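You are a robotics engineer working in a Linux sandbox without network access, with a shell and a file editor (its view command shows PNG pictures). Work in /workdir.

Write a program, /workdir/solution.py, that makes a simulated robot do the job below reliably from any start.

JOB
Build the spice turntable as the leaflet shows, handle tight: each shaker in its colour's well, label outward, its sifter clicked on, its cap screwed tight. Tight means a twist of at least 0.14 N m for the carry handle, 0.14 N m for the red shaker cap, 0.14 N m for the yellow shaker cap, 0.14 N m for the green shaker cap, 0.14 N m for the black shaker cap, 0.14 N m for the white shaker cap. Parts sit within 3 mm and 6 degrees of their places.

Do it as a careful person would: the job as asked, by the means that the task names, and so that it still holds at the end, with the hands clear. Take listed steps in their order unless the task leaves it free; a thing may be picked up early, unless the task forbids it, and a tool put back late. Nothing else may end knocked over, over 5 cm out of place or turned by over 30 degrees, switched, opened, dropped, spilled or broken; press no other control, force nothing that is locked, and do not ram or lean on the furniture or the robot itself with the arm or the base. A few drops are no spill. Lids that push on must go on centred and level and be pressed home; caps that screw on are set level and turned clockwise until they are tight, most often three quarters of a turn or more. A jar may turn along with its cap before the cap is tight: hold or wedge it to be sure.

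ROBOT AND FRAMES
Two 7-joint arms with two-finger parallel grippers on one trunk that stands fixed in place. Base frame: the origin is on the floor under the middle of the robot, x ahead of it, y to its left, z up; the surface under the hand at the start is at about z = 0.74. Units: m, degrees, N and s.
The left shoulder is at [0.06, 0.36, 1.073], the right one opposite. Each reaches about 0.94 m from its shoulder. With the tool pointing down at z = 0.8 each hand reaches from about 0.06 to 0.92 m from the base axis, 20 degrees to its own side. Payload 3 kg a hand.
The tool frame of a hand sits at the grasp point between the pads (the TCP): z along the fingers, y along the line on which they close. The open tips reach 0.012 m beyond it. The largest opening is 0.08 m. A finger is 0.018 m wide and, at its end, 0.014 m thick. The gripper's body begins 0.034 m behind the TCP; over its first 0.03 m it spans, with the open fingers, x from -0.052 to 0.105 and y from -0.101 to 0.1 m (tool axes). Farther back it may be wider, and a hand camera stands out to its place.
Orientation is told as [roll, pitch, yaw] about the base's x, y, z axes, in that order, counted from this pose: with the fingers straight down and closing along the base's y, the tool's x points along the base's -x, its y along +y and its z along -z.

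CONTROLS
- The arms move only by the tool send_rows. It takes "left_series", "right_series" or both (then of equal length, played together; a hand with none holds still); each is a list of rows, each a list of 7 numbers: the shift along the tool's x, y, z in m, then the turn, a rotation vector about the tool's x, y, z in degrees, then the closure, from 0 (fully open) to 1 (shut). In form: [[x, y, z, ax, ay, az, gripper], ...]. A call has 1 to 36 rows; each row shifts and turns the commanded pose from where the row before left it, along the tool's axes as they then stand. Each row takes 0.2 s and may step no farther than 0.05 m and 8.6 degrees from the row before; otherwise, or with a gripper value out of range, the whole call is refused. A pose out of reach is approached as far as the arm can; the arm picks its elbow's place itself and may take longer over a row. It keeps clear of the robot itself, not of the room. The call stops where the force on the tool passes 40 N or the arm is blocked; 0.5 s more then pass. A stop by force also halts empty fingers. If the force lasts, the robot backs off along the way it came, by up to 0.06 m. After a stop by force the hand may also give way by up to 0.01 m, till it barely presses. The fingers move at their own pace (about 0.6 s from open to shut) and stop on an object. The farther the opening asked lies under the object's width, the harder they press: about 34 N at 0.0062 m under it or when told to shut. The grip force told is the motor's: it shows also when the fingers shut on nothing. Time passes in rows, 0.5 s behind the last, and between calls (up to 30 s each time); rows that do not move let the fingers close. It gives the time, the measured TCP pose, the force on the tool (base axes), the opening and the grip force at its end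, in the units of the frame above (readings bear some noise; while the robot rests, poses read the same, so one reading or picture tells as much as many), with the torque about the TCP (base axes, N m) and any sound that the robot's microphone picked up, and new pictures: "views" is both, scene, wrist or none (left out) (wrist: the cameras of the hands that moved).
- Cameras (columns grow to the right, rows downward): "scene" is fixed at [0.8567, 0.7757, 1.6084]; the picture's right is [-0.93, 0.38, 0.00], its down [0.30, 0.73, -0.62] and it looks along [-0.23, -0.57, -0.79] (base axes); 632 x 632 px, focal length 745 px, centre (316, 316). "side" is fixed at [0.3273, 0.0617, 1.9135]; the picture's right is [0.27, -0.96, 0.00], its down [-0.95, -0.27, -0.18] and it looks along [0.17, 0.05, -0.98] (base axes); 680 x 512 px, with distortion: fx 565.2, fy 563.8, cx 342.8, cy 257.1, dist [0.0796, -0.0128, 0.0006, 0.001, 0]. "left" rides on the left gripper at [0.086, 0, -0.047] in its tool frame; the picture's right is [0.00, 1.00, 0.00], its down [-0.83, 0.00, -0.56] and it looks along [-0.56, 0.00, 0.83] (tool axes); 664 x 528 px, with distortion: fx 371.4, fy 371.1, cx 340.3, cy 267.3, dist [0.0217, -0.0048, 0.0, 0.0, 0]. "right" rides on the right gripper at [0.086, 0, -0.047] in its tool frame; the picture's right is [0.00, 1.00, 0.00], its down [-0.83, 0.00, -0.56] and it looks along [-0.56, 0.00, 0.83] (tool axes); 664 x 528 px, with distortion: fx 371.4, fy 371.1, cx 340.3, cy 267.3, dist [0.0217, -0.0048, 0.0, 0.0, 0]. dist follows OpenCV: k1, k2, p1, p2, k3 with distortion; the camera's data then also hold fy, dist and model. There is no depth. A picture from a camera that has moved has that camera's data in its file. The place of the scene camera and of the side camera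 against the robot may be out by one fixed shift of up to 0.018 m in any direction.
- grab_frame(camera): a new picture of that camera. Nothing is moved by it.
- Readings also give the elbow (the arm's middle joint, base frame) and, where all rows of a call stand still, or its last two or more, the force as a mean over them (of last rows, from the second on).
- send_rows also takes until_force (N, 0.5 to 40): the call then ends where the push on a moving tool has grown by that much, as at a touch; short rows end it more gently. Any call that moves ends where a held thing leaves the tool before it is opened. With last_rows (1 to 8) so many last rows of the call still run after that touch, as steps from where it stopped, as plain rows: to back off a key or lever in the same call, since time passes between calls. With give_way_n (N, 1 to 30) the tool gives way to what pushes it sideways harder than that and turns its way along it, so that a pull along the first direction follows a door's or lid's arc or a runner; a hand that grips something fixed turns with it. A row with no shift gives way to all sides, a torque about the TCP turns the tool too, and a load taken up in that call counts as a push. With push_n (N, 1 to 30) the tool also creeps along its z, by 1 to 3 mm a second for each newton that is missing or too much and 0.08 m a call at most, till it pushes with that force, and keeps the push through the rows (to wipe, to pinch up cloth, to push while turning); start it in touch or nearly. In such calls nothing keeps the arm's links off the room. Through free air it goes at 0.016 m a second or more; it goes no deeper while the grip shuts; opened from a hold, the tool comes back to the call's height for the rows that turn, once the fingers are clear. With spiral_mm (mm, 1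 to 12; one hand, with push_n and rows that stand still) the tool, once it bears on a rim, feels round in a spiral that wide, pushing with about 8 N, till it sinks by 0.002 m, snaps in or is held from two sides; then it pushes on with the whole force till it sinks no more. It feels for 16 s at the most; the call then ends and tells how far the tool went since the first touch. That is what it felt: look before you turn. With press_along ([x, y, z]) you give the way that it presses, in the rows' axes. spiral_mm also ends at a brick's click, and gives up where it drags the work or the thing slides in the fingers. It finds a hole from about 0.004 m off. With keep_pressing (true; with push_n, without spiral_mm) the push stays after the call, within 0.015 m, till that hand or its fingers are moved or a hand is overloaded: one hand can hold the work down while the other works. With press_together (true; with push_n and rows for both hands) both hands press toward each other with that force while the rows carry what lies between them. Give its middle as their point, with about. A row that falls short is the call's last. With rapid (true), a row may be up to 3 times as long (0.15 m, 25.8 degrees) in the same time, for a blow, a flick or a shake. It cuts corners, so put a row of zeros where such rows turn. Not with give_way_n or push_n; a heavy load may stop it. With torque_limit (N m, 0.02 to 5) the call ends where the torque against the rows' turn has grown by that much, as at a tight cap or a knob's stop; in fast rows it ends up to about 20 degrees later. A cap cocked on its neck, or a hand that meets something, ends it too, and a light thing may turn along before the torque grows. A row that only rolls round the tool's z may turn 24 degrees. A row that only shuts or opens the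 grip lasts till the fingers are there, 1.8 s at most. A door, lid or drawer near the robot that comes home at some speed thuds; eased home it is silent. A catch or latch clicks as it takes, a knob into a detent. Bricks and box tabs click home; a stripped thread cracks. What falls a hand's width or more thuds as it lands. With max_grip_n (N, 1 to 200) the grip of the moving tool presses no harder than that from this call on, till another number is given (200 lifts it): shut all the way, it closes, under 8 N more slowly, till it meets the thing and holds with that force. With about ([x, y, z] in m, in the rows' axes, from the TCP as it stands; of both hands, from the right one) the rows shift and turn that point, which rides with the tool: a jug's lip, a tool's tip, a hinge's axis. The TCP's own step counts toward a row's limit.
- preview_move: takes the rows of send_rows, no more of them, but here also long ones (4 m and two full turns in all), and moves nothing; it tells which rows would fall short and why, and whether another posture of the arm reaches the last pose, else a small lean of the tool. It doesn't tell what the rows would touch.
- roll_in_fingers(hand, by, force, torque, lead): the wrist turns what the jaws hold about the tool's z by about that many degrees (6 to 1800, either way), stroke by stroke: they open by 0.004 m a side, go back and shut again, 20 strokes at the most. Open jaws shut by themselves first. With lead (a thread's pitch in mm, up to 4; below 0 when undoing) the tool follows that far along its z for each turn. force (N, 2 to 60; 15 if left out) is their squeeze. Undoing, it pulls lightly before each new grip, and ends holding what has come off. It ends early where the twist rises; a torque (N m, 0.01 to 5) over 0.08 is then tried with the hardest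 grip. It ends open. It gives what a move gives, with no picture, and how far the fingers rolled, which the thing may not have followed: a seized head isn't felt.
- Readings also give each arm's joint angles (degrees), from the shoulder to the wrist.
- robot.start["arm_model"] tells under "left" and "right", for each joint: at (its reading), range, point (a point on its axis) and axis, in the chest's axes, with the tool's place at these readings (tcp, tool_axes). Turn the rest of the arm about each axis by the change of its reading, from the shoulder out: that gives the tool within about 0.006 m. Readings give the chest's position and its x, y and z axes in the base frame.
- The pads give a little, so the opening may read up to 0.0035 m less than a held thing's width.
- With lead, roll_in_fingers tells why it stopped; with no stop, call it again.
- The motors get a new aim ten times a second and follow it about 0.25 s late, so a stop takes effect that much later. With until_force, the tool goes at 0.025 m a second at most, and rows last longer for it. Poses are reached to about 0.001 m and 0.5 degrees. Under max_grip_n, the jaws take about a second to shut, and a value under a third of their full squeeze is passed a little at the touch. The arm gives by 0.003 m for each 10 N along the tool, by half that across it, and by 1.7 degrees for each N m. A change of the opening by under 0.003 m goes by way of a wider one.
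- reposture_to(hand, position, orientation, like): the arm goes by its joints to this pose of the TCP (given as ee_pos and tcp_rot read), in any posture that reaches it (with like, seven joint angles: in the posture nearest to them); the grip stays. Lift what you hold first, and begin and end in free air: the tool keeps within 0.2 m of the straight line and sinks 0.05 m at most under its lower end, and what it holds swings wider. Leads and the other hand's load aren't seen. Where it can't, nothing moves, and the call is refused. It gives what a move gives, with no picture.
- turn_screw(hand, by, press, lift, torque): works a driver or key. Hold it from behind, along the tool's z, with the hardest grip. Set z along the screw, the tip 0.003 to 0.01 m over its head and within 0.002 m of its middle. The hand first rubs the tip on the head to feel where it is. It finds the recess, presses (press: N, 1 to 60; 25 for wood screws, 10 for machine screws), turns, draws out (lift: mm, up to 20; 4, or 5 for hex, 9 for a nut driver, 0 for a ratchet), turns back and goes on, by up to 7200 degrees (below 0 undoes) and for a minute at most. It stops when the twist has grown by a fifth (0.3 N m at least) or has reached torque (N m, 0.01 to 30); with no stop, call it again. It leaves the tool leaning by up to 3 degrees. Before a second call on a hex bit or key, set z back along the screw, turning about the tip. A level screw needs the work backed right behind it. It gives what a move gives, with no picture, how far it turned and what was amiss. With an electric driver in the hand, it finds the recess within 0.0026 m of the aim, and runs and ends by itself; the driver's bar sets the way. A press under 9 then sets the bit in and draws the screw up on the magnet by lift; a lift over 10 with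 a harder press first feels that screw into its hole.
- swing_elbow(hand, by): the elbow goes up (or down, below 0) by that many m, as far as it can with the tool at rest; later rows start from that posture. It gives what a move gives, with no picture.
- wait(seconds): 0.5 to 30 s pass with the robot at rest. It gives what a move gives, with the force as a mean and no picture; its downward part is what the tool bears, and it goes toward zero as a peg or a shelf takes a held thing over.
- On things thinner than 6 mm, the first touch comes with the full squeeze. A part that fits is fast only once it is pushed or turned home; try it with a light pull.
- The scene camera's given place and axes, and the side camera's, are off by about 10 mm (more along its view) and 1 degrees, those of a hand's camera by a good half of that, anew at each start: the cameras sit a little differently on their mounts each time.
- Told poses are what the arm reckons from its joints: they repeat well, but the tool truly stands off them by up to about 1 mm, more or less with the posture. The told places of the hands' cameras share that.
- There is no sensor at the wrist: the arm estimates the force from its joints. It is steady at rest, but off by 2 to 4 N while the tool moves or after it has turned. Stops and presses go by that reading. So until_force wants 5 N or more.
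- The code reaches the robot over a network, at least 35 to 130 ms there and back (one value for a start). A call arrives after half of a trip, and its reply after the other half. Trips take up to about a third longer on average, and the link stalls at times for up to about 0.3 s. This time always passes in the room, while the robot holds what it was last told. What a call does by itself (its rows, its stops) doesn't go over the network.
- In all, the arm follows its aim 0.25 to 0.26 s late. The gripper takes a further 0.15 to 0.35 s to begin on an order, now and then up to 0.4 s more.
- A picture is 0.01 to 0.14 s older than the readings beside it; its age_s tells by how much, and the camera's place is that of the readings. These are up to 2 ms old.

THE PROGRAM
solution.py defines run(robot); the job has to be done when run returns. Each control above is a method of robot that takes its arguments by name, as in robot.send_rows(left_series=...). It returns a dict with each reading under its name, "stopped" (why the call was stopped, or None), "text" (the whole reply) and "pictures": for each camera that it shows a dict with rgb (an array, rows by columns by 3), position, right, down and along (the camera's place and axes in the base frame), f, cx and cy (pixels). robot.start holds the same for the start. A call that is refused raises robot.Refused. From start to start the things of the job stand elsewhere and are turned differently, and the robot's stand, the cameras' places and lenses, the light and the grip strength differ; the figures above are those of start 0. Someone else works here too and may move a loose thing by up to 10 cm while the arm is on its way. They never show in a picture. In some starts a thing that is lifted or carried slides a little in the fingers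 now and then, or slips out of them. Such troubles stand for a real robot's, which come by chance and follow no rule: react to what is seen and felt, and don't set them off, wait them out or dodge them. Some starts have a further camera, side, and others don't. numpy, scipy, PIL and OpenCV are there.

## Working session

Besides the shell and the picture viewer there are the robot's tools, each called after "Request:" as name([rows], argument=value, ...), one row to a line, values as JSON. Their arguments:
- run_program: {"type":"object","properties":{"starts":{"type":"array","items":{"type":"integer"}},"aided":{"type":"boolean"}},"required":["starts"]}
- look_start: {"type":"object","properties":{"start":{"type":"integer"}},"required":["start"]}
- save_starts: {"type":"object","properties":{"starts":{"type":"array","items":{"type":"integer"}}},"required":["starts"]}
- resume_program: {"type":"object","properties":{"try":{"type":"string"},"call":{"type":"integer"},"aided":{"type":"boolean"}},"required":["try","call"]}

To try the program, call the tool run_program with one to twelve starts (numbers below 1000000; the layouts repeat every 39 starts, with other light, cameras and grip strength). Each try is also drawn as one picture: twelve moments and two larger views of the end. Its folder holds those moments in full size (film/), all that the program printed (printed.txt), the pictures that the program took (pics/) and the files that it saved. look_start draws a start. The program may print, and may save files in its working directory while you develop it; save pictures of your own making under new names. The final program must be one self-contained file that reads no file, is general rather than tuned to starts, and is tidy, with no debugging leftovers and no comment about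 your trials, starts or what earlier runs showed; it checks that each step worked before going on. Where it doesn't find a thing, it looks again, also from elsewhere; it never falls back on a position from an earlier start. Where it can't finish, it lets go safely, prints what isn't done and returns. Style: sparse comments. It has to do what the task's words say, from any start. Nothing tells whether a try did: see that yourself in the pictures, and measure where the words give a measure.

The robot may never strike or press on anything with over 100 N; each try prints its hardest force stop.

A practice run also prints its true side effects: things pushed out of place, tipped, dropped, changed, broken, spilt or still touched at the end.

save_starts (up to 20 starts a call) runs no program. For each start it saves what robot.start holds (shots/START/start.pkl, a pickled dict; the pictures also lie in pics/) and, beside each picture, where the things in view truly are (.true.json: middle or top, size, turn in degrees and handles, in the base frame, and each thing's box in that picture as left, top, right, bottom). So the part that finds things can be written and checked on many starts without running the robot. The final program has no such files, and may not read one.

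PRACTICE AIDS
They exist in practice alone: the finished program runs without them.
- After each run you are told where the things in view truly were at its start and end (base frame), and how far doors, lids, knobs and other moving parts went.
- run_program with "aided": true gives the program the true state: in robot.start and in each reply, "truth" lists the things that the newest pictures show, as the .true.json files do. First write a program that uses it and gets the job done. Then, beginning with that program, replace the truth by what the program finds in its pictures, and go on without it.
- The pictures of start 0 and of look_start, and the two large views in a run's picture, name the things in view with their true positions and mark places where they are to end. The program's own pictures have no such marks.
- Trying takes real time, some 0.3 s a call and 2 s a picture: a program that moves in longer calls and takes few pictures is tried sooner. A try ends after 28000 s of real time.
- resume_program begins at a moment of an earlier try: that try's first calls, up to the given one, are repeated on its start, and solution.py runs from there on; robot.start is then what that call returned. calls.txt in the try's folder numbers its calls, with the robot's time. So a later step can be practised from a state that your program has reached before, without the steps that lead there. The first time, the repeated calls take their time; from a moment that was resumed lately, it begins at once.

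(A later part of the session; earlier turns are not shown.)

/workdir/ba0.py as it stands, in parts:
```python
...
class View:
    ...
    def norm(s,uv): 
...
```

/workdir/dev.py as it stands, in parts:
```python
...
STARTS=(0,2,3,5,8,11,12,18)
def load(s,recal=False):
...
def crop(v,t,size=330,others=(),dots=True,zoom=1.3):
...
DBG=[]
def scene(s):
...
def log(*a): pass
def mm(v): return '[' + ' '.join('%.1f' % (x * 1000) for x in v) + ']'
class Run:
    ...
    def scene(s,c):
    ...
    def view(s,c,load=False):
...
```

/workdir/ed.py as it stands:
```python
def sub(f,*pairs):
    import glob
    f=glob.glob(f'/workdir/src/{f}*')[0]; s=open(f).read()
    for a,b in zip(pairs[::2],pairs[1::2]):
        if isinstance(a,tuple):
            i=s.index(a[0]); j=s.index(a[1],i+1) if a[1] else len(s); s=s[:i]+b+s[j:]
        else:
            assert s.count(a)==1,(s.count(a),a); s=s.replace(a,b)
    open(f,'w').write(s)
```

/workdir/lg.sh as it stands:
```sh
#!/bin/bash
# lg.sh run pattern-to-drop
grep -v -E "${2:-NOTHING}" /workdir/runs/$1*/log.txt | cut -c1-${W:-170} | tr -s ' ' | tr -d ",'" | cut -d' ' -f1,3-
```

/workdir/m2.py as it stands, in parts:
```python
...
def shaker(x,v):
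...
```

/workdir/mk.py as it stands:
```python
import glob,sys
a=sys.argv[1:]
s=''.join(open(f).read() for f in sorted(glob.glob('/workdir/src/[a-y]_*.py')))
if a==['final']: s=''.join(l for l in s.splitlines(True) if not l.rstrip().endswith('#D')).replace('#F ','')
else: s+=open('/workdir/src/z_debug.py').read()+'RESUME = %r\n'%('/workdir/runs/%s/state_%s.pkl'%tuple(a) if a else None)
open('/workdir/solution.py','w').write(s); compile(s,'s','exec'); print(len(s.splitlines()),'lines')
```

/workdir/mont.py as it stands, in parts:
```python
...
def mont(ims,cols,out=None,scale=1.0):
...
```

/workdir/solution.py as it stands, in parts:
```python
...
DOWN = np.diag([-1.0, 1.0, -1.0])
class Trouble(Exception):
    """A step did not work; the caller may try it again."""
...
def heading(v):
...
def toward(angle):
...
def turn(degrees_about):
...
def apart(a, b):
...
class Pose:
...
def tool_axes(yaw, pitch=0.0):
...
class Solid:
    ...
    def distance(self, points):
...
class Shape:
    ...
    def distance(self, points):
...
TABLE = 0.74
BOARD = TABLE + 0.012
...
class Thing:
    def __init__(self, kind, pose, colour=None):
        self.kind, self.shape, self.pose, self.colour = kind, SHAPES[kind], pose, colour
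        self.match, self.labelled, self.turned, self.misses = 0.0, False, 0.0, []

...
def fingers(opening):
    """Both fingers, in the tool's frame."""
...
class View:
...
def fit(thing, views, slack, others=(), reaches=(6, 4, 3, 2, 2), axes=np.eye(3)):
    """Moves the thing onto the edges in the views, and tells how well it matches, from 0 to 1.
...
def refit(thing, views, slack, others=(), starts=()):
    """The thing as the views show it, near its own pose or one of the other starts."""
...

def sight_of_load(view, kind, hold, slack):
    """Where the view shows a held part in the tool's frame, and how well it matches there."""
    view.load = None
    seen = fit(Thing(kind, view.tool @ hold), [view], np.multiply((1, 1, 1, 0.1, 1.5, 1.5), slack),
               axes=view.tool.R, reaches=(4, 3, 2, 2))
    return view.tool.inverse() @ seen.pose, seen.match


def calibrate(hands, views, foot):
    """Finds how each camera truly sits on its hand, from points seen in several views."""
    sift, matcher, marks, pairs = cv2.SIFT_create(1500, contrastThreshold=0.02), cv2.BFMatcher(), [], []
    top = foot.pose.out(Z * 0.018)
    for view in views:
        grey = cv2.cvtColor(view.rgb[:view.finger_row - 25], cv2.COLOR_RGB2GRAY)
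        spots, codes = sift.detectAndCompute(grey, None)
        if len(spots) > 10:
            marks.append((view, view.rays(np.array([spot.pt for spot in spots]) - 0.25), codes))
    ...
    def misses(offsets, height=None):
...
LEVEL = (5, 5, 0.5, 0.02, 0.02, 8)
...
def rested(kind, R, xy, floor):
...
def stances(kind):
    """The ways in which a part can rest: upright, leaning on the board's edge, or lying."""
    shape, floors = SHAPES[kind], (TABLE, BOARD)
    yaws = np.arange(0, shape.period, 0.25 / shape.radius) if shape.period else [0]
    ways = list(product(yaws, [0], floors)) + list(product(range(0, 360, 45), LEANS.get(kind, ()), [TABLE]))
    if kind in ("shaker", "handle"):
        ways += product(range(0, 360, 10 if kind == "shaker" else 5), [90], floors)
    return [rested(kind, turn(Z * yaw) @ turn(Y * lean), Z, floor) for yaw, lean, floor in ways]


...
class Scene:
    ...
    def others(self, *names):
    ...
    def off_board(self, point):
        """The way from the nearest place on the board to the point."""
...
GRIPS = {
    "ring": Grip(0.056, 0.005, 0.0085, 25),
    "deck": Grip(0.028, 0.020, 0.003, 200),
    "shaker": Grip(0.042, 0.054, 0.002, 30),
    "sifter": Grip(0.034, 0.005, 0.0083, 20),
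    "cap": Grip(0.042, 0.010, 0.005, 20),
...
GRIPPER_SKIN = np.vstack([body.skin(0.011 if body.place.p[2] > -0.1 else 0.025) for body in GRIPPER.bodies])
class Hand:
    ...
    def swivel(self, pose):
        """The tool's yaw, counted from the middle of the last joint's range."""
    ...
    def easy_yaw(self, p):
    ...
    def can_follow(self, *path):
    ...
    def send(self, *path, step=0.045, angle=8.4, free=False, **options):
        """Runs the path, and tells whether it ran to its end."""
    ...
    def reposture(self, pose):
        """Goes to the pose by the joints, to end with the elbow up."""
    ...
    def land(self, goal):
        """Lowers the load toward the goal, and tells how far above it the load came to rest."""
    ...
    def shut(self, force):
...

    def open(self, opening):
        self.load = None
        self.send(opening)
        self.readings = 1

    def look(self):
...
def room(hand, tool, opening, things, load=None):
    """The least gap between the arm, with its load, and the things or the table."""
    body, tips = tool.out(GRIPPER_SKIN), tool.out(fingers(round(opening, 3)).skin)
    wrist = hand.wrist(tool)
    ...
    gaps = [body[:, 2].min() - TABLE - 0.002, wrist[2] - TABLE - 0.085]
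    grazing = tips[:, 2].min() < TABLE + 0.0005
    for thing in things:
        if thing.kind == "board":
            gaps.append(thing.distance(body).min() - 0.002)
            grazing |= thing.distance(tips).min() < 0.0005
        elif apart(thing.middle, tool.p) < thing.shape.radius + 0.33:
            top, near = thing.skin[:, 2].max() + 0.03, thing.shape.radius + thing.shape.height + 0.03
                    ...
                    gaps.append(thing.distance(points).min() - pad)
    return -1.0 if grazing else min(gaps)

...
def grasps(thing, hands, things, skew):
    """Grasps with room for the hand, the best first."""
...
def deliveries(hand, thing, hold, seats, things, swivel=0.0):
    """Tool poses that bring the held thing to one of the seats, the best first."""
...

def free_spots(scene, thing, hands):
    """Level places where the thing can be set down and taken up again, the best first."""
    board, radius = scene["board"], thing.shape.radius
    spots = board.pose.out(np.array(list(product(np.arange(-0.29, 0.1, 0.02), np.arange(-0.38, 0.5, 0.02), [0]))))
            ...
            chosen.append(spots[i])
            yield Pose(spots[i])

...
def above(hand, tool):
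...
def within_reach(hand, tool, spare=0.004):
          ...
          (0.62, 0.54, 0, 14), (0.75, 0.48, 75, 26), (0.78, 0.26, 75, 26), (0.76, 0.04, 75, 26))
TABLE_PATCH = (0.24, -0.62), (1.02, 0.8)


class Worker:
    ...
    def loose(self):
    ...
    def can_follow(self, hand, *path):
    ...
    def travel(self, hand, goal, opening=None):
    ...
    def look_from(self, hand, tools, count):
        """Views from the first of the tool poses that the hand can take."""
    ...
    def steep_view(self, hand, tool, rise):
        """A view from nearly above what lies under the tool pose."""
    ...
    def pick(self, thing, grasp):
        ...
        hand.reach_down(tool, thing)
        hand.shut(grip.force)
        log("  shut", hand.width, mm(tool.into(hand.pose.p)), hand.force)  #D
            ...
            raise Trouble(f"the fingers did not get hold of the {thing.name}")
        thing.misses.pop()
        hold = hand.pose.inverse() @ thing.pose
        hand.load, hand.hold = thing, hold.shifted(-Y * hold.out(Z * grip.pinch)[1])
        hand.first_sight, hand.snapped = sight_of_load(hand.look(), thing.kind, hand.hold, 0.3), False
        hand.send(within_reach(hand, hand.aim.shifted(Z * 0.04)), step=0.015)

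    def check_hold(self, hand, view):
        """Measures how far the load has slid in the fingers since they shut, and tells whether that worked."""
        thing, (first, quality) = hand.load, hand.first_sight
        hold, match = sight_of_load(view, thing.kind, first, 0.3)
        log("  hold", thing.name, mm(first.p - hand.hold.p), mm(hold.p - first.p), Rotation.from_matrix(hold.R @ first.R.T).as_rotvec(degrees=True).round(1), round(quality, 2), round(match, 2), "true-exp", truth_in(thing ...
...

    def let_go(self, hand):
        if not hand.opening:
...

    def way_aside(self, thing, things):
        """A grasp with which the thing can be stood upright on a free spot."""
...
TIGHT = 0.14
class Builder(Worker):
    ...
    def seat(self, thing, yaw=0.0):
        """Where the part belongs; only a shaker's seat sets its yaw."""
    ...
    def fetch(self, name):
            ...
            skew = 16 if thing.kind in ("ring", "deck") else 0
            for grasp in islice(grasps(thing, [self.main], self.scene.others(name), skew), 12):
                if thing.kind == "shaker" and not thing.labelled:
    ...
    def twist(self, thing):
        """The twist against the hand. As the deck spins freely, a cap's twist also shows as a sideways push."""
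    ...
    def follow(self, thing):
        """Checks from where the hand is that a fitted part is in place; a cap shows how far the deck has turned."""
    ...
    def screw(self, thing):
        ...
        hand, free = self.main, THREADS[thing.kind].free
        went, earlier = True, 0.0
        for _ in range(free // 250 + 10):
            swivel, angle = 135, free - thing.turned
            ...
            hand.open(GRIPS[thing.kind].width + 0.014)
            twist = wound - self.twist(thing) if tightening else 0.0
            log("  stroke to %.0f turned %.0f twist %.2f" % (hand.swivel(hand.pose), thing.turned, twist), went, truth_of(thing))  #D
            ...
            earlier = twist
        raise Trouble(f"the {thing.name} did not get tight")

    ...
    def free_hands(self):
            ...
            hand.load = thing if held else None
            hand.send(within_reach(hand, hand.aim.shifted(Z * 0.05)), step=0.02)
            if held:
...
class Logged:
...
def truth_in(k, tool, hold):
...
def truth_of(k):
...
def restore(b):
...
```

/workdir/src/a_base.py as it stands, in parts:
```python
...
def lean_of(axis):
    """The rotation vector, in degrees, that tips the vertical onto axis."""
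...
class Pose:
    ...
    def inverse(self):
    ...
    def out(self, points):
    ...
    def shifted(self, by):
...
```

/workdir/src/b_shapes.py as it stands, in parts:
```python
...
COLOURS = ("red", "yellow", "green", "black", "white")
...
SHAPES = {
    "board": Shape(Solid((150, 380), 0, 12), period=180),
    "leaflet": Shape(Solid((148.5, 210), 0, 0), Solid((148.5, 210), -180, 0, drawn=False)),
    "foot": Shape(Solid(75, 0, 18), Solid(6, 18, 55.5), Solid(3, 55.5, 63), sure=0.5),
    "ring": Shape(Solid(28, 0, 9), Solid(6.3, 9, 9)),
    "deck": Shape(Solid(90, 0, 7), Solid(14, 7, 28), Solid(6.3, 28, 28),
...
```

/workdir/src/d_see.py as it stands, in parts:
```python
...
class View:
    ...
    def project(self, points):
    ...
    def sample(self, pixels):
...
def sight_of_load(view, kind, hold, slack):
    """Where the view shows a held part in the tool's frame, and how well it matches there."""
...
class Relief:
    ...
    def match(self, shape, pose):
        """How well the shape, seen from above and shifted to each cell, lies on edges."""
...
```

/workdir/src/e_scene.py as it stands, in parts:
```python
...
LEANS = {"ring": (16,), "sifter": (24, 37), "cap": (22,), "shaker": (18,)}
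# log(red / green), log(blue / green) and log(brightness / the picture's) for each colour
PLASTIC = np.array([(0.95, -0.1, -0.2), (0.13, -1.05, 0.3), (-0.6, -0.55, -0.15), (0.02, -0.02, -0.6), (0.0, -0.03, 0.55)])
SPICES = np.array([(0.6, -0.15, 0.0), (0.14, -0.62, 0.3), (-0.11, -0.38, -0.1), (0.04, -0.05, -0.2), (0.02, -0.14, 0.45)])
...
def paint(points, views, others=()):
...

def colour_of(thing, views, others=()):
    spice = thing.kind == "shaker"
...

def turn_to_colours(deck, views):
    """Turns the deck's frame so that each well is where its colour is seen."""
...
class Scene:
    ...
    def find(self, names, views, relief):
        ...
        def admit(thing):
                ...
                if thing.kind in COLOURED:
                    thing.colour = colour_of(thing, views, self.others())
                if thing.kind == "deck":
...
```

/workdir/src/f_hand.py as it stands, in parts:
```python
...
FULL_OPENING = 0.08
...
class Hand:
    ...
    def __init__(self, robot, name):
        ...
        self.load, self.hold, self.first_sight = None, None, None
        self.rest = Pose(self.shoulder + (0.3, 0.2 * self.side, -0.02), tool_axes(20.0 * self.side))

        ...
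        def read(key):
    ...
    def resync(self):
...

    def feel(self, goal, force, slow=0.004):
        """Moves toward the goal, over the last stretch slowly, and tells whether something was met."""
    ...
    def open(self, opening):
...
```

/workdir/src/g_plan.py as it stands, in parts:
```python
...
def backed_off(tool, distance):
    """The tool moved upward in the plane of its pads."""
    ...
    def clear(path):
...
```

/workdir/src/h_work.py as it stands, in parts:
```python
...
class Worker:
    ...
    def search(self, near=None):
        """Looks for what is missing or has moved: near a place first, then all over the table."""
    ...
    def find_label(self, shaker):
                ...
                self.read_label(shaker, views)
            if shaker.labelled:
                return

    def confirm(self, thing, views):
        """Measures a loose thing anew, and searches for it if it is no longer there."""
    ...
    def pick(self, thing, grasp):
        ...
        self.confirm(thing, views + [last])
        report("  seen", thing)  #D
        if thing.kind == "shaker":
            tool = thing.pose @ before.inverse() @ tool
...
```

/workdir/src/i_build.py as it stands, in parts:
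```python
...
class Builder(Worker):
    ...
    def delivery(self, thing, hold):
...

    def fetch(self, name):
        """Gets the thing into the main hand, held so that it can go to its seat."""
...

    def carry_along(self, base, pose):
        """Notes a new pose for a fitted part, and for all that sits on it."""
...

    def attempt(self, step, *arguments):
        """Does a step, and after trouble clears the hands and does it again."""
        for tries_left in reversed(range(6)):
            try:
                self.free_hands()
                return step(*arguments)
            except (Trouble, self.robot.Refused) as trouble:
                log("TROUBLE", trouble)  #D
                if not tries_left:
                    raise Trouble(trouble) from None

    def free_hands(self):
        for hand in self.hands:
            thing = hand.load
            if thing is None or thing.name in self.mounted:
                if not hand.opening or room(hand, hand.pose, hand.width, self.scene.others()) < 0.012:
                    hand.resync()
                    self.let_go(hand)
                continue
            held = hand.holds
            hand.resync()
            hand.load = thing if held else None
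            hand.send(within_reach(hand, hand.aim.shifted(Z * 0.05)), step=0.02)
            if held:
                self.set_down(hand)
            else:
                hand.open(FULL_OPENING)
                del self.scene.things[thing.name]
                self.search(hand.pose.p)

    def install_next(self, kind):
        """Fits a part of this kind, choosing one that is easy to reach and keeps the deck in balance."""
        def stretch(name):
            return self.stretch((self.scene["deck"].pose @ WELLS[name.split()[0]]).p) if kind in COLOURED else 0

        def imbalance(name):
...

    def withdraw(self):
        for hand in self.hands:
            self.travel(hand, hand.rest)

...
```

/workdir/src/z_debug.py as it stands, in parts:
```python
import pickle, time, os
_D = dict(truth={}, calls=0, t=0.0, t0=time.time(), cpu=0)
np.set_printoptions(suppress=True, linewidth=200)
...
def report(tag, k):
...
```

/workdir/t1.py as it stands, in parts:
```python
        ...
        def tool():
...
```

```bash
cd /workdir && cat > t2.py <<'EOF'
import glob,re
for f in sorted(glob.glob('runs/0[23][90]_start*/log.txt')):
    L=open(f).read().split('\n'); out=[]
    for i,l in enumerate(L):
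        if re.search(r'hold \w+ sifter',l) and 'base' in ' '.join(L[i+1:i+3]):
            s=re.sub(r'\s+',' ',l).split('] ')[3].split(' true')[0]+' '+l.split('true-exp')[1].replace("'","")
            for m in L[i+1:i+14]:
                if 'press' in m: w=m.replace('[',' ').replace(']',' ').split(); s+=' p%s/%sN%s'%(w[3],w[6],w[7][0])
                if 'down' in m: s+=' d'+m.split()[3]
                if 'follow' in m or 'hold' in m: break
            out.append(s)
    if out: print(f); print('\n'.join(out))
EOF
python3 t2.py; cat > t3.py <<'EOF'
from dev import *
r=Run('030_start18'); ims=[]
for c in sorted(r.v):
    if 462<c<490 and r.v[c]['load']:
        v=r.view(c); t=v.held; ims.append(crop(v,t,300,zoom=1.7)); hold=v.tool.inverse()@t.pose
        for sl in (.3,1,2):
            h,m=max((sight_of_load(v,'sifter',hold.shifted(Z*z),sl) for z in (0,-.002,.002)),key=itemgetter(1)); print(c,sl,mm(h.p-hold.p),lean_of(-h.axis).round(1),lean_of(-hold.axis).round(1),round(m,2))
mont(ims[:4],4,'v/o.png')
EOF
python3 t3.py
```

```text
runs/029_start0/log.txt
0.87 0.85  ([0.0 -0.2 -0.8], 0) p2.4/3.7NT d-0.4
0.91 0.85  ([-0.1 -0.5 -0.4], 0) p2.3/5.4NT d0.1
0.92 0.7  None p2.3/4.4NT d-0.1
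0.87 0.28  ([-0.6 -0.1 4.4], 0) p5.7/7.1NT d-0.8
0.85 0.83  ([0.1 -0.2 -0.4], 0) p2.1/4.8NT d-0.6
runs/029_start14/log.txt
0.9 0.85  ([-0.3 -0.1 -0.8], 0) p2.4/5.3NT d0.4
0.81 0.82  ([0.0 0.3 -0.7], 0) p2.4/5.NT d0.4
0.83 0.85  ([0.6 0.1 -0.7], 0) p2.5/4.5NT d0.5
0.75 0.81  ([0.5 0.5 0.3], 0) p2.3/4.4NT d-0.0
0.94 0.81  None p2.3/5.NT d-0.1
runs/029_start2/log.txt
0.82 0.84  ([0.7 0.2 0.1], 0) p2.4/7.5NT d-0.3
0.91 0.74  None p2.4/3.7NT d-0.1
runs/029_start3/log.txt
0.84 0.82  ([-0.5 -0.1 0.2], 0) p2.5/4.NT d-0.2
0.89 0.86  ([-0.6 0.1 0.2], 0) p2.4/3.8NT d-0.4
0.92 0.68  None p2.4/5.9NT d-0.6
0.83 0.82  ([-0.3 -0.0 -0.1], 0) p2.2/3.6NT d-0.6
0.79 0.8  ([-0.4 0.8 0.5], 0) p5.7/8.1NT d-0.8
runs/029_start5/log.txt
0.87 0.87  ([0.0 0.2 0.2], 0) p2.4/4.1NT d-0.0
0.93 0.83  ([-0.0 0.3 -0.1], 0) p2.2/5.9NT d-0.3
0.91 0.79  None p2.3/5.2NT d0.6
0.84 0.83  ([-0.1 0.2 -0.6], 0) p2.2/3.NT d-0.6
0.76 0.81  ([-0.9 -0.2 0.3], 0) p2.3/4.2NT d0.0
runs/030_start18/log.txt
0.86 0.89  ([0.3 0.3 -0.4], 0) p2.3/4.4NT d-0.1
0.91 0.83  None p2.4/4.3NT d0.1
0.46 0.51  ([-0.5 -0.5 -1.7], 2) p2.1/5.2NF d0.6 p3.9/7.6NF p5.9/10.NF
0.46 0.54  ([1.1 -0.2 -1.1], 2) p2.0/4.4NF d0.6 p3.5/8.4NF p5.7/12.1NF p2.0/6.2NF d0.3 p4.1/8.6NF
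runs/030_start2/log.txt
0.81 0.84  ([0.0 -0.5 -0.9], 0) p2.3/2.9NT d-0.2
0.92 0.74  None p2.4/2.9NT d-0.2
0.88 0.88  ([-0.2 -0.4 0.8], 0) p2.4/4.1NT d0.0
0.89 0.88  ([0.2 0.2 -0.3], 0) p2.0/6.NT d-0.5
0.91 0.84  ([-0.0 0.3 0.3], 0) p2.2/2.2NT d-0.3
465 0.3 [0.2 0.2 -1.8] [0.8 0.8 0. ] [0.8 1.3 0. ] 0.79
465 1 [0.3 0.2 -1.9] [0.8 0.3 0. ] [0.8 1.3 0. ] 0.83
465 2 [0.3 0.2 -1.9] [0.9 0.2 0. ] [0.8 1.3 0. ] 0.83
469 0.3 [-0.0 -0.2 -2.0] [0.8 0.9 0. ] [0.8 1.3 0. ] 0.79
469 1 [-0.3 -0.4 -1.9] [0.8 0.3 0. ] [0.8 1.3 0. ] 0.81
469 2 [-0.9 -0.5 -1.6] [ 0.9 -0.1  0. ] [0.8 1.3 0. ] 0.83
472 0.3 [-0.2 -0.1 -2.2] [0.8 1.1 0. ] [0.8 1.3 0. ] 0.78
472 1 [-0.8 -0.2 -1.9] [0.8 0.4 0. ] [0.8 1.3 0. ] 0.81
472 2 [-1.5 -0.2 -1.6] [ 0.9 -0.1  0. ] [0.8 1.3 0. ] 0.84
484 0.3 [-0.2 -0.1 -0.5] [0.8 1.1 0. ] [0.8 1.4 0. ] 0.76
484 1 [0.2 -0.0 -1.1] [0.8 0.4 0. ] [0.8 1.4 0. ] 0.85
484 2 [-0.2 -0.1 -0.9] [0.9 0.1 0. ] [0.8 1.4 0. ] 0.84
487 0.3 [-0.2 -0.3 -0.4] [0.8 1.  0. ] [0.8 1.4 0. ] 0.78
487 1 [-0.4 -0.5 -0.5] [ 0.8 -0.   0. ] [0.8 1.4 0. ] 0.82
487 2 [-0.6 -0.5 -0.4] [ 0.9 -0.2  0. ] [0.8 1.4 0. ] 0.84
```

```bash
cd /workdir && cat > t1.py <<'EOF'
from ed import sub
sub('d_',('def sight_of_load','def calibrate'),'''def sight_of_load(view, kind, hold, enough):
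    """Where the view shows a held part in the tool's frame, and how well it matches there.

    If it does not match well enough where it is expected, it is sought where it may have slid to.
    """
    def trial(start, slack):
        seen = fit(Thing(kind, view.tool @ start), [view], np.multiply((1, 1, 1, 0.1, 1.5, 1.5), slack),
                   axes=view.tool.R, reaches=(4, 3, 2, 2))
        return view.tool.inverse() @ seen.pose, seen.match

    view.load = None
    sight = trial(hold, 0.3)
    if sight[1] >= enough and np.linalg.norm(sight[0].p - hold.p) < 0.0015:
        return sight
    return max((trial(Pose((x / 1000, 0, z / 1000), turn(Y * pitch)) @ hold, 1.5)
                for x, z, pitch in product((0, -3, 3), (0, -3, 3, 6, 9), (0, -6, 6))), key=itemgetter(1))


''')
sub('g_','''            grazing |= thing.distance(tips).min() < 0.0005
''','''            gaps.append(thing.distance(tips[tips[:, 2] < BOARD + 0.0005]).min(initial=1.0))
''','''    grazing = tips[:, 2].min() < TABLE + 0.0005
''','''    if tips[:, 2].min() < TABLE + 0.0005:
        return -1.0
''','return -1.0 if grazing else min(gaps)','return min(gaps)',
'''def free_spots(scene, thing, hands):''','''def free_spots(scene, thing, hands, radius):''','board, radius = scene["board"], thing.shape.radius','board = scene["board"]','yield Pose(spots[i])','yield spots[i]')
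sub('h_','''        hold = hand.pose.inverse() @ thing.pose
        hand.load, hand.hold = thing, hold.shifted(-Y * hold.out(Z * grip.pinch)[1])
        hand.first_sight, hand.snapped = sight_of_load(hand.look(), thing.kind, hand.hold, 0.3), False
''','''        hand.first_sight = sight_of_load(hand.look(), thing.kind, hand.hold, 0 if thing.shape.period else 0.65)
''',('''        hand.shut(grip.force)''','        thing.misses.pop()'),'''        hand.take(thing)
''',
('''        hold, match = sight_of_load(view, thing.kind, first, 0.3)''','    def let_go'),'''        hold, match = sight_of_load(view, thing.kind, first, 0.75 * quality)
        log("  hold", thing.name, mm(first.p - hand.hold.p), mm(hold.p - first.p), Rotation.from_matrix(hold.R @ first.R.T).as_rotvec(degrees=True).round(1), round(quality, 2), round(match, 2), "true-seen", truth_in(thing, view.tool, hold), "SLID" * int(np.linalg.norm(hold.p - first.p) > 0.0015))  #D
        if match < 0.6 * quality:
            return False
        if thing.kind != "shaker":
            hand.hold = hold
        elif np.linalg.norm(hold.p - first.p) > 0.0015:
            hand.hold, hand.first_sight = hold @ first.inverse() @ hand.hold, (hold, match)
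        view.load = Thing(thing.kind, view.tool @ hand.hold)
        return True

    def parking(self, hand, thing, hold, upright, drop):
        """Tool poses that leave the held thing on a free spot, upright or as it lay, falling by drop at most."""
        R, things = np.eye(3) if upright else thing.pose.R, self.scene.others(thing.name)
        lying = abs(R[2, 2]) < 0.5
        tool = rested(thing.kind, R, Z, 0.0) @ hold.inverse()
        tips = fingers(GRIPS[thing.kind].width + 0.01).skin
        fall = max(0.0, 0.001 - tool.out(tips)[:, 2].min(), 0.0075 - tool.out(GRIPPER_SKIN)[:, 2].min())
        spots = free_spots(self.scene, thing, {hand, self.main}, thing.shape.radius + 0.035 * lying)
        for spot in islice(spots, 12 if fall <= drop else 0):
            seats = [rested(thing.kind, turn(Z * yaw) @ R, spot, spot[2] + fall) for yaw in range(0, 360, 15)]
            crosswise = [seat for seat in seats if abs(seat.axis @ toward(heading(spot - self.main.shoulder))) < 0.5]
            yield from islice(deliveries(hand, thing, hold, crosswise, things), 2)

    def set_down(self, hand):
        thing = hand.load
        known = self.check_hold(hand, hand.look())
        tools = (tool for upright in (True, False) for tool in self.parking(hand, thing, hand.hold, upright, 0.012))
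        tool = next((tool for tool in tools if self.can_follow(hand, above(hand, hand.aim), above(hand, tool), tool)), None)
        if tool is None:
            tool = thing.pose.shifted(Z * 0.003) @ hand.hold.inverse()
        log("set down", thing.name, tool.p.round(3), "swivel", round(hand.swivel(tool)), "lean", lean_of(-tool.axis).round())  #D
        self.travel(hand, tool.shifted(Z * (0.025 if known else 0.05)))
        high = hand.land(tool)
        log("  landed", round(high * 1000, 1))  #D
        pose = tool @ hand.hold
        floor = TABLE if self.scene.off_board(tool.p).any() else BOARD
        thing.pose = rested(thing.kind, pose.R, pose.out(Z * thing.shape.height / 2), floor)
        self.let_go(hand)

''',('    def way_aside',None),'''    def way_aside(self, thing, upright=True):
        """A grasp with which the thing can be brought to a free spot."""
        failed = []
        for grasp in islice(grasps(thing, self.hands, self.scene.others(thing.name), 76 if upright else 130), 300):
            hand, tool = grasp.hand, grasp.tool
            if any(other is hand and np.trace(R.T @ tool.R) > 2.999 for other, R in failed):
                continue
            way = above(hand, tool), tool, above(hand, tool)
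            ends = list(islice(self.parking(hand, thing, tool.inverse() @ thing.pose, upright, 0.002), 4))
            if ends and self.can_follow(hand, *way) and any(hand.can_follow(*way, above(hand, end), end) for end in ends):
                return grasp
            if ends:
                failed.append((hand, tool.R))
        return None

    def move_aside(self, thing):
        """Moves the thing, or else a neighbour that is in the way, to a free spot within the main hand's reach."""
        def hindrance(other):
            freed = next(grasps(thing, self.hands, self.scene.others(thing.name, other.name), 130), None)
            return freed is None, apart(other.middle, thing.middle)

        def candidates():
            yield thing
            yield from sorted((other for other in self.loose()
                               if other is not thing and apart(other.middle, thing.middle) < 0.17), key=hindrance)

        for moved in candidates():
            grasp = self.way_aside(moved) or moved.pose.tilt > 3 and self.way_aside(moved, upright=False)
            if grasp:
                self.pick(moved, grasp)
                return self.set_down(self.pass_over(grasp.hand) if moved.inverted else grasp.hand)
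        raise Trouble(f"there is no way to take hold of the {thing.name}")

    def pass_over(self, giver):
        """Turns a part over by passing it to the other hand, and returns that hand."""
        thing, grip = giver.load, GRIPS[giver.load.kind]
        taker = next(hand for hand in self.hands if hand is not giver)
        facing = {hand: turn(-X * 90 * hand.side) @ tool_axes(min(-90 * hand.side, 0)) for hand in self.hands}
        waiting = {hand: Pose(MEETING + Y * 0.25 * hand.side, tool_axes(-45 * hand.side)) for hand in self.hands}
        self.travel(giver, waiting[giver])
        giver.reposture(Pose(MEETING, facing[giver]))
        log("giver", giver.joints.round(), giver.pose.p, giver.width)  #D
        if not (giver.holds and self.check_hold(giver, giver.look())):
            raise Trouble(f"the {thing.name} does not sit well in the fingers")
        pose = giver.pose @ giver.hold @ Pose(Z * thing.shape.height, DOWN)
        tool = Pose(pose.out(Z * (grip.pinch + grip.depth)), facing[taker])
        taker.reposture(tool @ Pose(-Z * 0.12))
        taker.send(grip.width + 0.024, tool @ Pose(-Z * 0.04), step=0.03)
        if not taker.send(tool, step=0.008):
            raise Trouble("the hands cannot meet")
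        log("taker", taker.joints.round(), mm(taker.pose.p - tool.p))  #D
        taker.take(thing, pose)
        giver.open(grip.width + 0.024)
        thing.inverted = not thing.inverted
        giver.send(giver.aim @ Pose(-Z * 0.12), step=0.03)
        giver.reposture(giver.rest)
        taker.reposture(waiting[taker])
        taker.first_sight = sight_of_load(taker.look(), thing.kind, taker.hold, 0.8)
        return taker


''','''TABLE_PATCH = (0.24, -0.62), (1.02, 0.8)
''','''TABLE_PATCH = (0.24, -0.62), (1.02, 0.8)
MEETING = np.array([0.5, 0.0, TABLE + 0.33])
''')
sub('h_','hand.take(thing)','hand.take(thing, thing.pose)')
sub('f_','''    def open(self''','''    def take(self, thing, pose):
        grip = GRIPS[thing.kind]
        self.shut(grip.force)
        log("  shut", self.width, self.force)  #D
        if abs(self.width - grip.width + 0.001) > 0.004:
            raise Trouble(f"the fingers did not get hold of the {thing.name}")
        hold = self.pose.inverse() @ pose
        self.load, self.hold, self.snapped = thing, hold.shifted(-Y * hold.out(Z * grip.pinch)[1]), False

    def open(self''')
sub('b_','self.match, self.labelled, self.turned, self.misses = 0.0, False, 0.0, []','''self.match, self.turned, self.misses = 0.0, 0.0, []
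        self.labelled = self.inverted = False''')
sub('e_','if kind in ("shaker", "handle"):','if kind in ("shaker", "handle", "cap"):','range(0, 360, 10 if kind == "shaker" else 5)','range(0, 180 if kind == "cap" else 360, 5 if kind == "handle" else 10)')
sub('i_','''            for grasp in islice(grasps(thing, [self.main], self.scene.others(name), skew), 12):''',
'''            askew = thing.pose.tilt > 3 and thing.kind in ("sifter", "cap", "handle")
            for grasp in islice(grasps(thing, [self.main], self.scene.others(name), skew), 0 if askew else 12):''',
'went, earlier = True, 0.0','went, twists = True, [0.0] * 4',
('''            twist = wound -''','''        raise Trouble(f"the {thing.name} did not get tight")'''),'''            twists.append(wound - self.twist(thing) if tightening else 0.0)
            log("  stroke to %.0f turned %.0f twist %.2f" % (hand.swivel(hand.pose), thing.turned, twists[-1]), went, truth_of(thing))  #D
            self.follow(thing)
            if twists[-1] > 2.4 * TIGHT or min(twists[-2:]) > 1.4 * TIGHT or np.mean(twists[-4:]) > 1.15 * TIGHT:
                return self.let_go(hand)
''','range(free // 250 + 10)','range(free // 250 + 12)',
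'hand.send(within_reach(hand, hand.aim.shifted(Z * 0.05)), step=0.02)','''if hand.aim.p[2] < TABLE + 0.2:
                hand.send(within_reach(hand, hand.aim.shifted(Z * 0.05)), step=0.02)''')
EOF
python3 t1.py; ls runs/030_start2/state* | head -30 | tr '\n' ' '; python3 mk.py 030_start2 $(ls runs/030_start2/state* | sed 's/.*_//; s/.pkl//' | sort -n | head -1) && cat >> solution.py <<'EOF'


def run(robot):
    b = Builder(Logged(robot)); restore(b)
    for name in ('red cap', 'yellow sifter', 'black cap', 'black sifter'):
        t = b.scene[name]; t.inverted = True
        b.move_aside(t)
        tool = Pose(t.middle + Z * .008, tool_axes(b.main.easy_yaw(t.middle)))
        vs = b.steep_view(b.main, tool, 0.08) + b.look_from(b.main, [tool.shifted(Z * .035)], 1)
        log('flipped', name, refit(t, vs, LEVEL).match)
EOF
```

```text
runs/030_start2/state_157.pkl runs/030_start2/state_191.pkl runs/030_start2/state_216.pkl runs/030_start2/state_275.pkl runs/030_start2/state_330.pkl runs/030_start2/state_361.pkl runs/030_start2/state_386.pkl runs/030_start2/state_411.pkl runs/030_start2/state_462.pkl runs/030_start2/state_487.pkl runs/030_start2/state_550.pkl runs/030_start2/state_575.pkl runs/030_start2/state_615.pkl runs/030_start2/state_704.pkl runs/030_start2/state_772.pkl runs/030_start2/state_819.pkl runs/030_start2/state_892.pkl runs/030_start2/state_96.pkl 1741 lines
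```

Request:
resume_program(try="030_start2", call=96, aided=true)

```text
start 2: the program ran to its end; ended at 328 s after 168 calls; force stops 0; side effects: none; picture: runs/031_start2/film.png
truly, at the start (base frame, m): turntable foot middle [0.658, 0.157, 0.784], turned -179.0 degrees; bearing ring middle [0.74, 0.305, 0.756], turned -90.0 degrees; turntable deck middle [0.705, 0.534, 0.766], turned 30.0 degrees; chili shaker middle [0.42, 0.137, 0.761], turned -52.0 degrees; mustard shaker middle [0.517, 0.37, 0.793], turned 25.0 degrees; dill shaker middle [0.417, 0.055, 0.761], turned -69.0 degrees; pepper shaker middle [0.679, 0.029, 0.793], turned -107.0 degrees; garlic shaker middle [0.501, -0.238, 0.781], turned -79.0 degrees; red sifter middle [0.834, -0.131, 0.744], turned 128.0 degrees; red shaker cap middle [0.459, -0.104, 0.75], turned 45.0 degrees; yellow sifter middle [0.348, 0.15, 0.744], turned 65.0 degrees; yellow shaker cap middle [0.717, -0.246, 0.75], turned 178.0 degrees; green sifter middle [0.548, -0.095, 0.756], turned 34.0 degrees; green shaker cap middle [0.662, -0.172, 0.762], turned 10.0 degrees; black sifter middle [0.613, 0.01, 0.756], turned -24.0 degrees; black shaker cap middle [0.642, -0.094, 0.762], turned 163.0 degrees
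truly, at the end (base frame, m): 
solution.py:1320: UserWarning: Gimbal lock detected. Setting third angle to zero since it is not possible to uniquely determine all angles.
  return self.set_down(self.pass_over(grasp.hand) if moved.inverted else grasp.hand)
```

```bash
cd /workdir && ./lg.sh 031 "confirm|press" | cut -c1-160 | head -50
```

```text
98 untwist right [ 22. -51. -50. 150. -39. 74. 19.]
100 now [-37. -33. 3. 153. 2. 60. -15.]
102 pick red cap right tool [ 0.459 -0.104 0.756] swivel -78 lean [-0. 0. 0.] open 0.058
108 seen red cap [ 0.459 -0.104 0.751] tilt 0 match 0.79 err [-0.2 -0.3 0.9] tilt 0 dyaw 0
111 shut 0.0415 [ 1. -1. -1.]
116 giver [-58. 74. 95. 138. 54. 13. -41.] [ 0.5004 -0. 1.0699] 0.0415
117 hold red cap [-0.1 0.1 -0.8] [0.1 0.8 0.2] [ 0. -0.1 0. ] 0.68 0.89 true-seen ([-0.5 -1.8 2.4] 90) 
120 taker [ 15. 4. 5. 136. 106. 77. -142.] [-0.2 -0.6 0.0]
121 shut 0.0418 [2.2 1.4 0.4]
127 hold red cap [1.9 0.5 -2.6] [-0.1 -0.0 -0.0] [-0. -0. -0.] 0.85 0.82 true-seen ([-0.6 -0.5 1.0] 179) 
128 set down red cap [ 0.41 -0.112 0.753] swivel -7 lean [ 1. -0. 0.]
133 landed -0.5
141 flipped red cap 0.8712725422081029
143 pick yellow sifter left tool [0.348 0.151 0.753] swivel 36 lean [ 0. -0. 0.] open 0.05
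149 seen yellow sifter [0.349 0.15 0.744] tilt 0 match 0.92 err [0.7 0.5 0.2] tilt 0 dyaw 0
152 shut 0.0332 [0.8 1. 0. ]
157 giver [ 122. -55. -88. 135. 78. 29. -144.] [ 0.5002 -0.0001 1.0694] 0.0332
158 hold yellow sifter [-0.1 0.6 -0.2] [-0.3 -0.3 -0.3] [ 0. 0.5 -0. ] 0.89 0.85 true-seen ([325.7 -152.8 -158.1] 0) 
161 taker [ 1. 4. 19. 137. 104. 77. -52.] [0.4 0.1 -0.5]
162 shut 0.0335 [-4.3 0.3 -1.8]
168 hold yellow sifter [1.4 0.3 -2.0] [-0.1 0.1 -0.0] [0. 0. 0.] 0.88 0.88 true-seen ([-177.8 388.3 320.2] 0) 
169 set down yellow sifter [ 0.39 -0.209 0.753] swivel 36 lean [-0. -1. 0.]
174 landed -0.4
181 flipped yellow sifter 0.900904378338503
185 pick black cap right tool [ 0.643 -0.095 0.768] swivel 6 lean [-0. -0. 0.] open 0.058
191 seen black cap [ 0.641 -0.095 0.763] tilt 0 match 0.75 err [-0.5 -0.8 0.8] tilt 0 dyaw -0
194 shut 0.0415 [-1. 0.9 2. ]
199 giver [-58. 75. 95. 139. 54. 12. -41.] [0.4997 0. 1.0698] 0.0415
200 hold black cap [-0.1 0.3 -0.9] [-0.1 0.4 -0.3] [ 0. -0.2 0. ] 0.73 0.88 true-seen ([-141.5 -308.5 -98.9] 0) 
203 taker [ 3. 4. 17. 136. 105. 76. -142.] [-0.7 0.4 -0.0]
204 shut 0.0418 [ 5. 0.1 -1.2]
210 hold black cap [1.3 0.2 -2.6] [-0.1 -0.1 -0.1] [-0. 0.1 0. ] 0.82 0.83 true-seen ([-345.8 -144.1 305.0] 0) 
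211 set down black cap [0.412 0.469 0.753] swivel -2 lean [-0. -0. 0.]
216 landed 0.4
224 flipped black cap 0.8065838352451313
228 pick black sifter right tool [0.612 0.01 0.767] swivel 71 lean [-5. -9. 0.] open 0.05
234 seen black sifter [0.613 0.009 0.757] tilt 0 match 0.76 err [-0.1 -1.2 0.7] tilt 0 dyaw 0
237 shut 0.0332 [-0.6 -2. 0.4]
242 giver [-58. 75. 95. 139. 54. 12. -41.] [ 0.5 -0.0003 1.0699] 0.0332
243 hold black sifter [0.6 0.6 -2.0] [0.3 0.4 0.5] [ 0. -0.1 0. ] 0.79 0.86 true-seen ([-113.4 -314.9 1.5] 0) 
246 taker [ 11. 4. 8. 137. 105. 77. -142.] [0.8 -0.0 -0.1]
247 shut 0.0338 [ 0.7 2. -1. ]
253 hold black sifter [-0.3 0.7 -0.8] [-0.0 0.1 -0.1] [ 0. -0. -0.] 0.78 0.8 true-seen ([-251.1 -90.6 305.3] 0) 
254 set down black sifter [ 0.649 -0.071 0.771] swivel 6 lean [ 2. -9. 0.]
259 landed -1.5
264 flipped black sifter 0.6118792994385082
```

```bash
cd /workdir && cat > t3.py <<'EOF'
from dev import *
r=Run('031_start2'); r0=Run('030_start2'); r.H=r0.H; S=r0.scene(96); ims=[]
print(sorted(r.v))
for name,c0,c1,xy in (('red cap',108,141,(.41,-.112,.74)),('yellow sifter',149,181,(.39,-.209,.74)),('black cap',191,224,(.412,.469,.74)),('black sifter',234,264,(.651,-.071,.752))):
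    t=S[name]; ks=sorted(r.v)
    for c,th in ((c0,t),(c1,Thing(t.kind,Pose(xy)))):
        vs=[r.view(ks[ks.index(c)-1]),r.view(c)]; th=refit(th,vs,LEVEL); print(name,th.match)
        ims+=[crop(v,th,230,zoom=1.2,dots=False) for v in vs]
mont(ims,4,'v/o.png')
EOF
python3 t3.py
```

```text
[105, 108, 112, 117, 126, 127, 138, 141, 146, 149, 153, 158, 167, 168, 181, 188, 191, 195, 200, 209, 210, 221, 224, 231, 234, 238, 243, 252, 253, 264]
red cap 0.8854384521619169
red cap 0.8779203510088084
yellow sifter 0.9670711664155622
yellow sifter 0.4395384287295603
black cap 0.7764120179222359
black cap 0.8154055748952816
black sifter 0.8241332951577321
black sifter 0.43619416642484204
```

View /workdir/v/o.png

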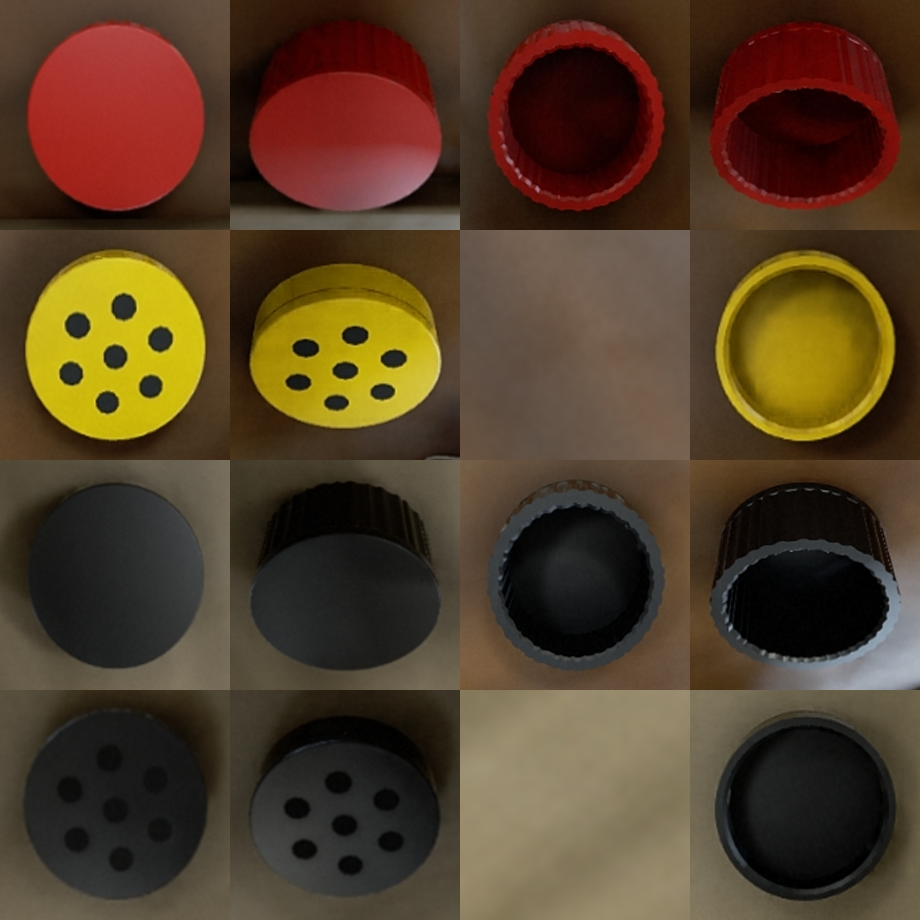

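```bash
cd /workdir && cat > t1.py <<'EOF'
from ed import sub
sub('e_',('def colour_of','def turn_to_colours'),'''def colour_of(thing, views, others, wanted):
    ring = toward(np.arange(0, 360, 20.0)) * PAINTED[thing.kind] + Z * thing.shape.height * 0.85
    seen = paint(thing.pose.out(ring), views, others)
    hues, shades = np.hsplit(SPICES if thing.kind == "shaker" else PLASTIC, [2])
    hues = hues * np.clip(hues @ seen[:2] / (hues ** 2).sum(1), 0.6, 1.6)[:, None]
    doubts = np.linalg.norm(np.c_[hues - seen[:2], 0.4 * (shades - seen[2])], axis=1)
    return COLOURS[np.argmin(doubts - [0.15 * (f"{colour} {thing.kind}" in wanted) for colour in COLOURS])]


def shows_hollow(thing, views):
    """Tells whether a cap or a sifter lies with its open side up."""
    out = toward(np.arange(0, 360, 10.0))
    rim, hollow = (thing.pose.out(out * thing.shape.radius * share + Z * thing.shape.height) for share in (0.93, 0.8))
    steps = [np.log(view.sample(view.project(rim)[None]) / view.sample(view.project(hollow)[None])) for view in views]
    DBG.append(np.median(np.abs(steps).max(-1)))  #D
    return np.median(np.abs(steps).max(-1)) > 0.12


''','colour_of(thing, views, self.others())','colour_of(thing, views, self.others(), names)',
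'''# log(red / green)''','''# the radius at which a part shows its colour
PAINTED = {"shaker": 0.008, "sifter": 0.0135, "cap": 0.0185}
# log(red / green)''')
sub('e_','+ Z * thing.shape.height * 0.85','+ Z * min(thing.shape.height * 0.9, 0.057)')
sub('z_','_D = dict(','DBG = []\n_D = dict(')
sub('h_','''        report("  seen", thing)  #D
''','''        thing.inverted = thing.kind in ("cap", "sifter") and thing.pose.tilt < 60 and shows_hollow(thing, views + [last])
        report(f"  seen {thing.inverted}", thing)  #D
''','tool_axes(min(-90 * hand.side, 0))','tool_axes(-40 - 45 * hand.side)',
('        waiting = {hand','        giver.reposture(Pose(MEETING'),'''        self.travel(giver, giver.ready)
''',('        giver.send(giver.aim @','        taker.first_sight'),'''        giver.draw_back(giver.rest)
        taker.draw_back(taker.ready)
''')
sub('f_','''        self.rest = Pose''','''        self.ready = Pose((0.5, 0.25 * self.side, TABLE + 0.33), tool_axes(-45.0 * self.side))
        self.rest = Pose''','''    def feel(self''','''    def draw_back(self, pose):
        self.send(self.aim @ Pose(-Z * 0.12), step=0.03)
        self.reposture(pose)

    def feel(self''')
sub('i_',('    def fetch(','    def carry_along'),'''    def way_to_seat(self, thing):
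        """A grasp with which the main hand can bring the thing straight to its seat."""
        hand, skew = self.main, 16 if thing.kind in ("ring", "deck") else 0
        if thing.pose.tilt > 3 and thing.kind in ("sifter", "cap", "handle"):
            return None
        for grasp in islice(grasps(thing, [hand], self.scene.others(thing.name), skew), 12):
            if thing.kind == "shaker" and not (thing.labelled or self.find_label(thing)):
                return None
            if (self.delivery(thing, grasp.tool.inverse() @ thing.pose)
                    and self.can_follow(hand, above(hand, grasp.tool), grasp.tool)):
                return grasp
        return None

    def fetch(self, name):
        """Gets the thing into the main hand, held so that it can go to its seat."""
        for _ in range(6):
            if name not in self.scene.things:
                self.search()
            thing = self.scene[name]
            grasp = self.way_to_seat(thing)
            if grasp is None:
                self.move_aside(thing)
                continue
            self.pick(thing, grasp)
            if not thing.inverted:
                return
            self.set_down(self.pass_over(self.main))
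        raise Trouble(f"the {name} could not be taken up")

''',('    def attempt(','    def install_next'),'''    def attempt(self, step, *arguments):
        """Does a step, and after trouble clears the hands and does it again."""
        trouble = None
        for _ in range(7):
            try:
                if trouble:
                    self.free_hands()
                return step(*arguments)
            except (Trouble, self.robot.Refused) as caught:
                log("TROUBLE", caught)  #D
                trouble = caught
        raise Trouble(trouble)

    def free_hands(self):
        """Backs the hands off, looks for what they dropped and sets down what they still hold."""
        drops = []
        for hand in self.hands:
            hand.resync()
            carried = hand.load and hand.load.name not in self.mounted
            if carried and not hand.holds:
                del self.scene.things[hand.load.name]
                drops.append(hand.pose.p)
            if not (hand.opening or carried and hand.holds):
                hand.open(min(hand.width + 0.012, FULL_OPENING))
            if hand.pose.tilt < 100:
                hand.draw_back(hand.rest)
            elif hand.pose.p[2] < TABLE + 0.2:
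                hand.send(within_reach(hand, backed_off(hand.aim, 0.05)), step=0.02)
        for place in drops:
            self.search(place)
        for hand in self.hands:
            if hand.load:
                self.set_down(hand)

''','''    def withdraw(self):
''','''    def withdraw(self):
        self.free_hands()
''')
sub('h_','''            if shaker.labelled:
                return
''','''            if shaker.labelled:
                break
        return shaker.labelled
''')
EOF
python3 t1.py; cat > t3.py <<'EOF'
from dev import *
import re
r0=Run('030_start2')
for name in ('029_start0','029_start3','029_start5','029_start14','030_start2','030_start18','031_start2'):
    r=Run(name); ks=sorted(r.v); DBG.clear()
    if not r.states: r.H=r0.H
    for l in open(r.d+'/log.txt'):
        m=re.match(r'(\d+) \d+\s+seen (\w+) (cap|sifter) \[([^\]]*)\] tilt 0',l)
        if m:
            c=int(m[1]); t=Thing(m[3],Pose(np.array(m[4].split(),float)-Z*SHAPES[m[3]].height/2)); vs=[r.view(ks[ks.index(c)-1]),r.view(c)]
            shows_hollow(refit(t,vs,LEVEL),vs)
    print(name,np.round(DBG,2))
DBG.clear()
for n,cs,xy in (('red cap',(138,141),(.41,-.112,.74)),('yellow sifter',(181,),(.39,-.209,.74)),('black cap',(221,224),(.412,.469,.74)),('black sifter',(264,),(.651,-.071,.752))):
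    vs=[r.view(c) for c in cs]; t=refit(Thing(n.split()[1],Pose(xy)),vs,LEVEL); shows_hollow(t,vs); print(n,t.match,colour_of(t,vs,(),[]),DBG[-1])
for s in STARTS:
    V,T,H=load(s); S=scene(s); print(s,[(t.name,colour_of(t,V,S.others(t.name),[])) for t in S.others() if t.colour and colour_of(t,V,S.others(t.name),[])!=t.colour])
EOF
python3 t3.py
```

```text
029_start0 [0.04 0.04 0.06 0.1  0.01 0.01 0.05 0.04 0.06 0.06 0.06 0.04 0.04 0.01 0.02 0.07]
029_start3 [0.03 0.08 0.04 0.06 0.02 0.05 0.08 0.05 0.03 0.05 0.05 0.02 0.04]
029_start5 [0.06 0.05 0.11 0.01 0.03 0.03 0.05 0.03 0.04 0.04 0.03 0.01 0.03 0.03 0.03]
029_start14 [0.07 0.13 0.09 0.15 0.04 0.04 0.05 0.04 0.05 0.04 0.01 0.04 0.04 0.03 0.01 0.01 0.05 0.04 0.07]
030_start2 [0.04 0.01 0.03 0.03 0.05 0.03 0.08 0.04 0.01 0.02 0.03 0.04 0.04 0.04]
030_start18 [0.04 0.05 0.01 0.01]
031_start2 [0.03 0.07 0.03 0.03]
red cap 0.8779203510088084 red 0.44662383
yellow sifter 0.9023390772961123 yellow 0.62780625
black cap 0.8154055748952816 black 0.92295593
black sifter 0.8970743268968661 black 0.61964667
0 []
2 []
3 []
5 []
8 []
11 []
12 []
18 []
```

```bash
cd /workdir && cat > t1.py <<'EOF'
from ed import sub
sub('e_','''    DBG.append(np.median(np.abs(steps).max(-1)))  #D
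    return np.median(np.abs(steps).max(-1)) > 0.12''','''    return np.median(np.max(steps, axis=-1)) > 0.25''')
EOF
python3 t1.py; python3 mk.py
```

```text
1771 lines
```

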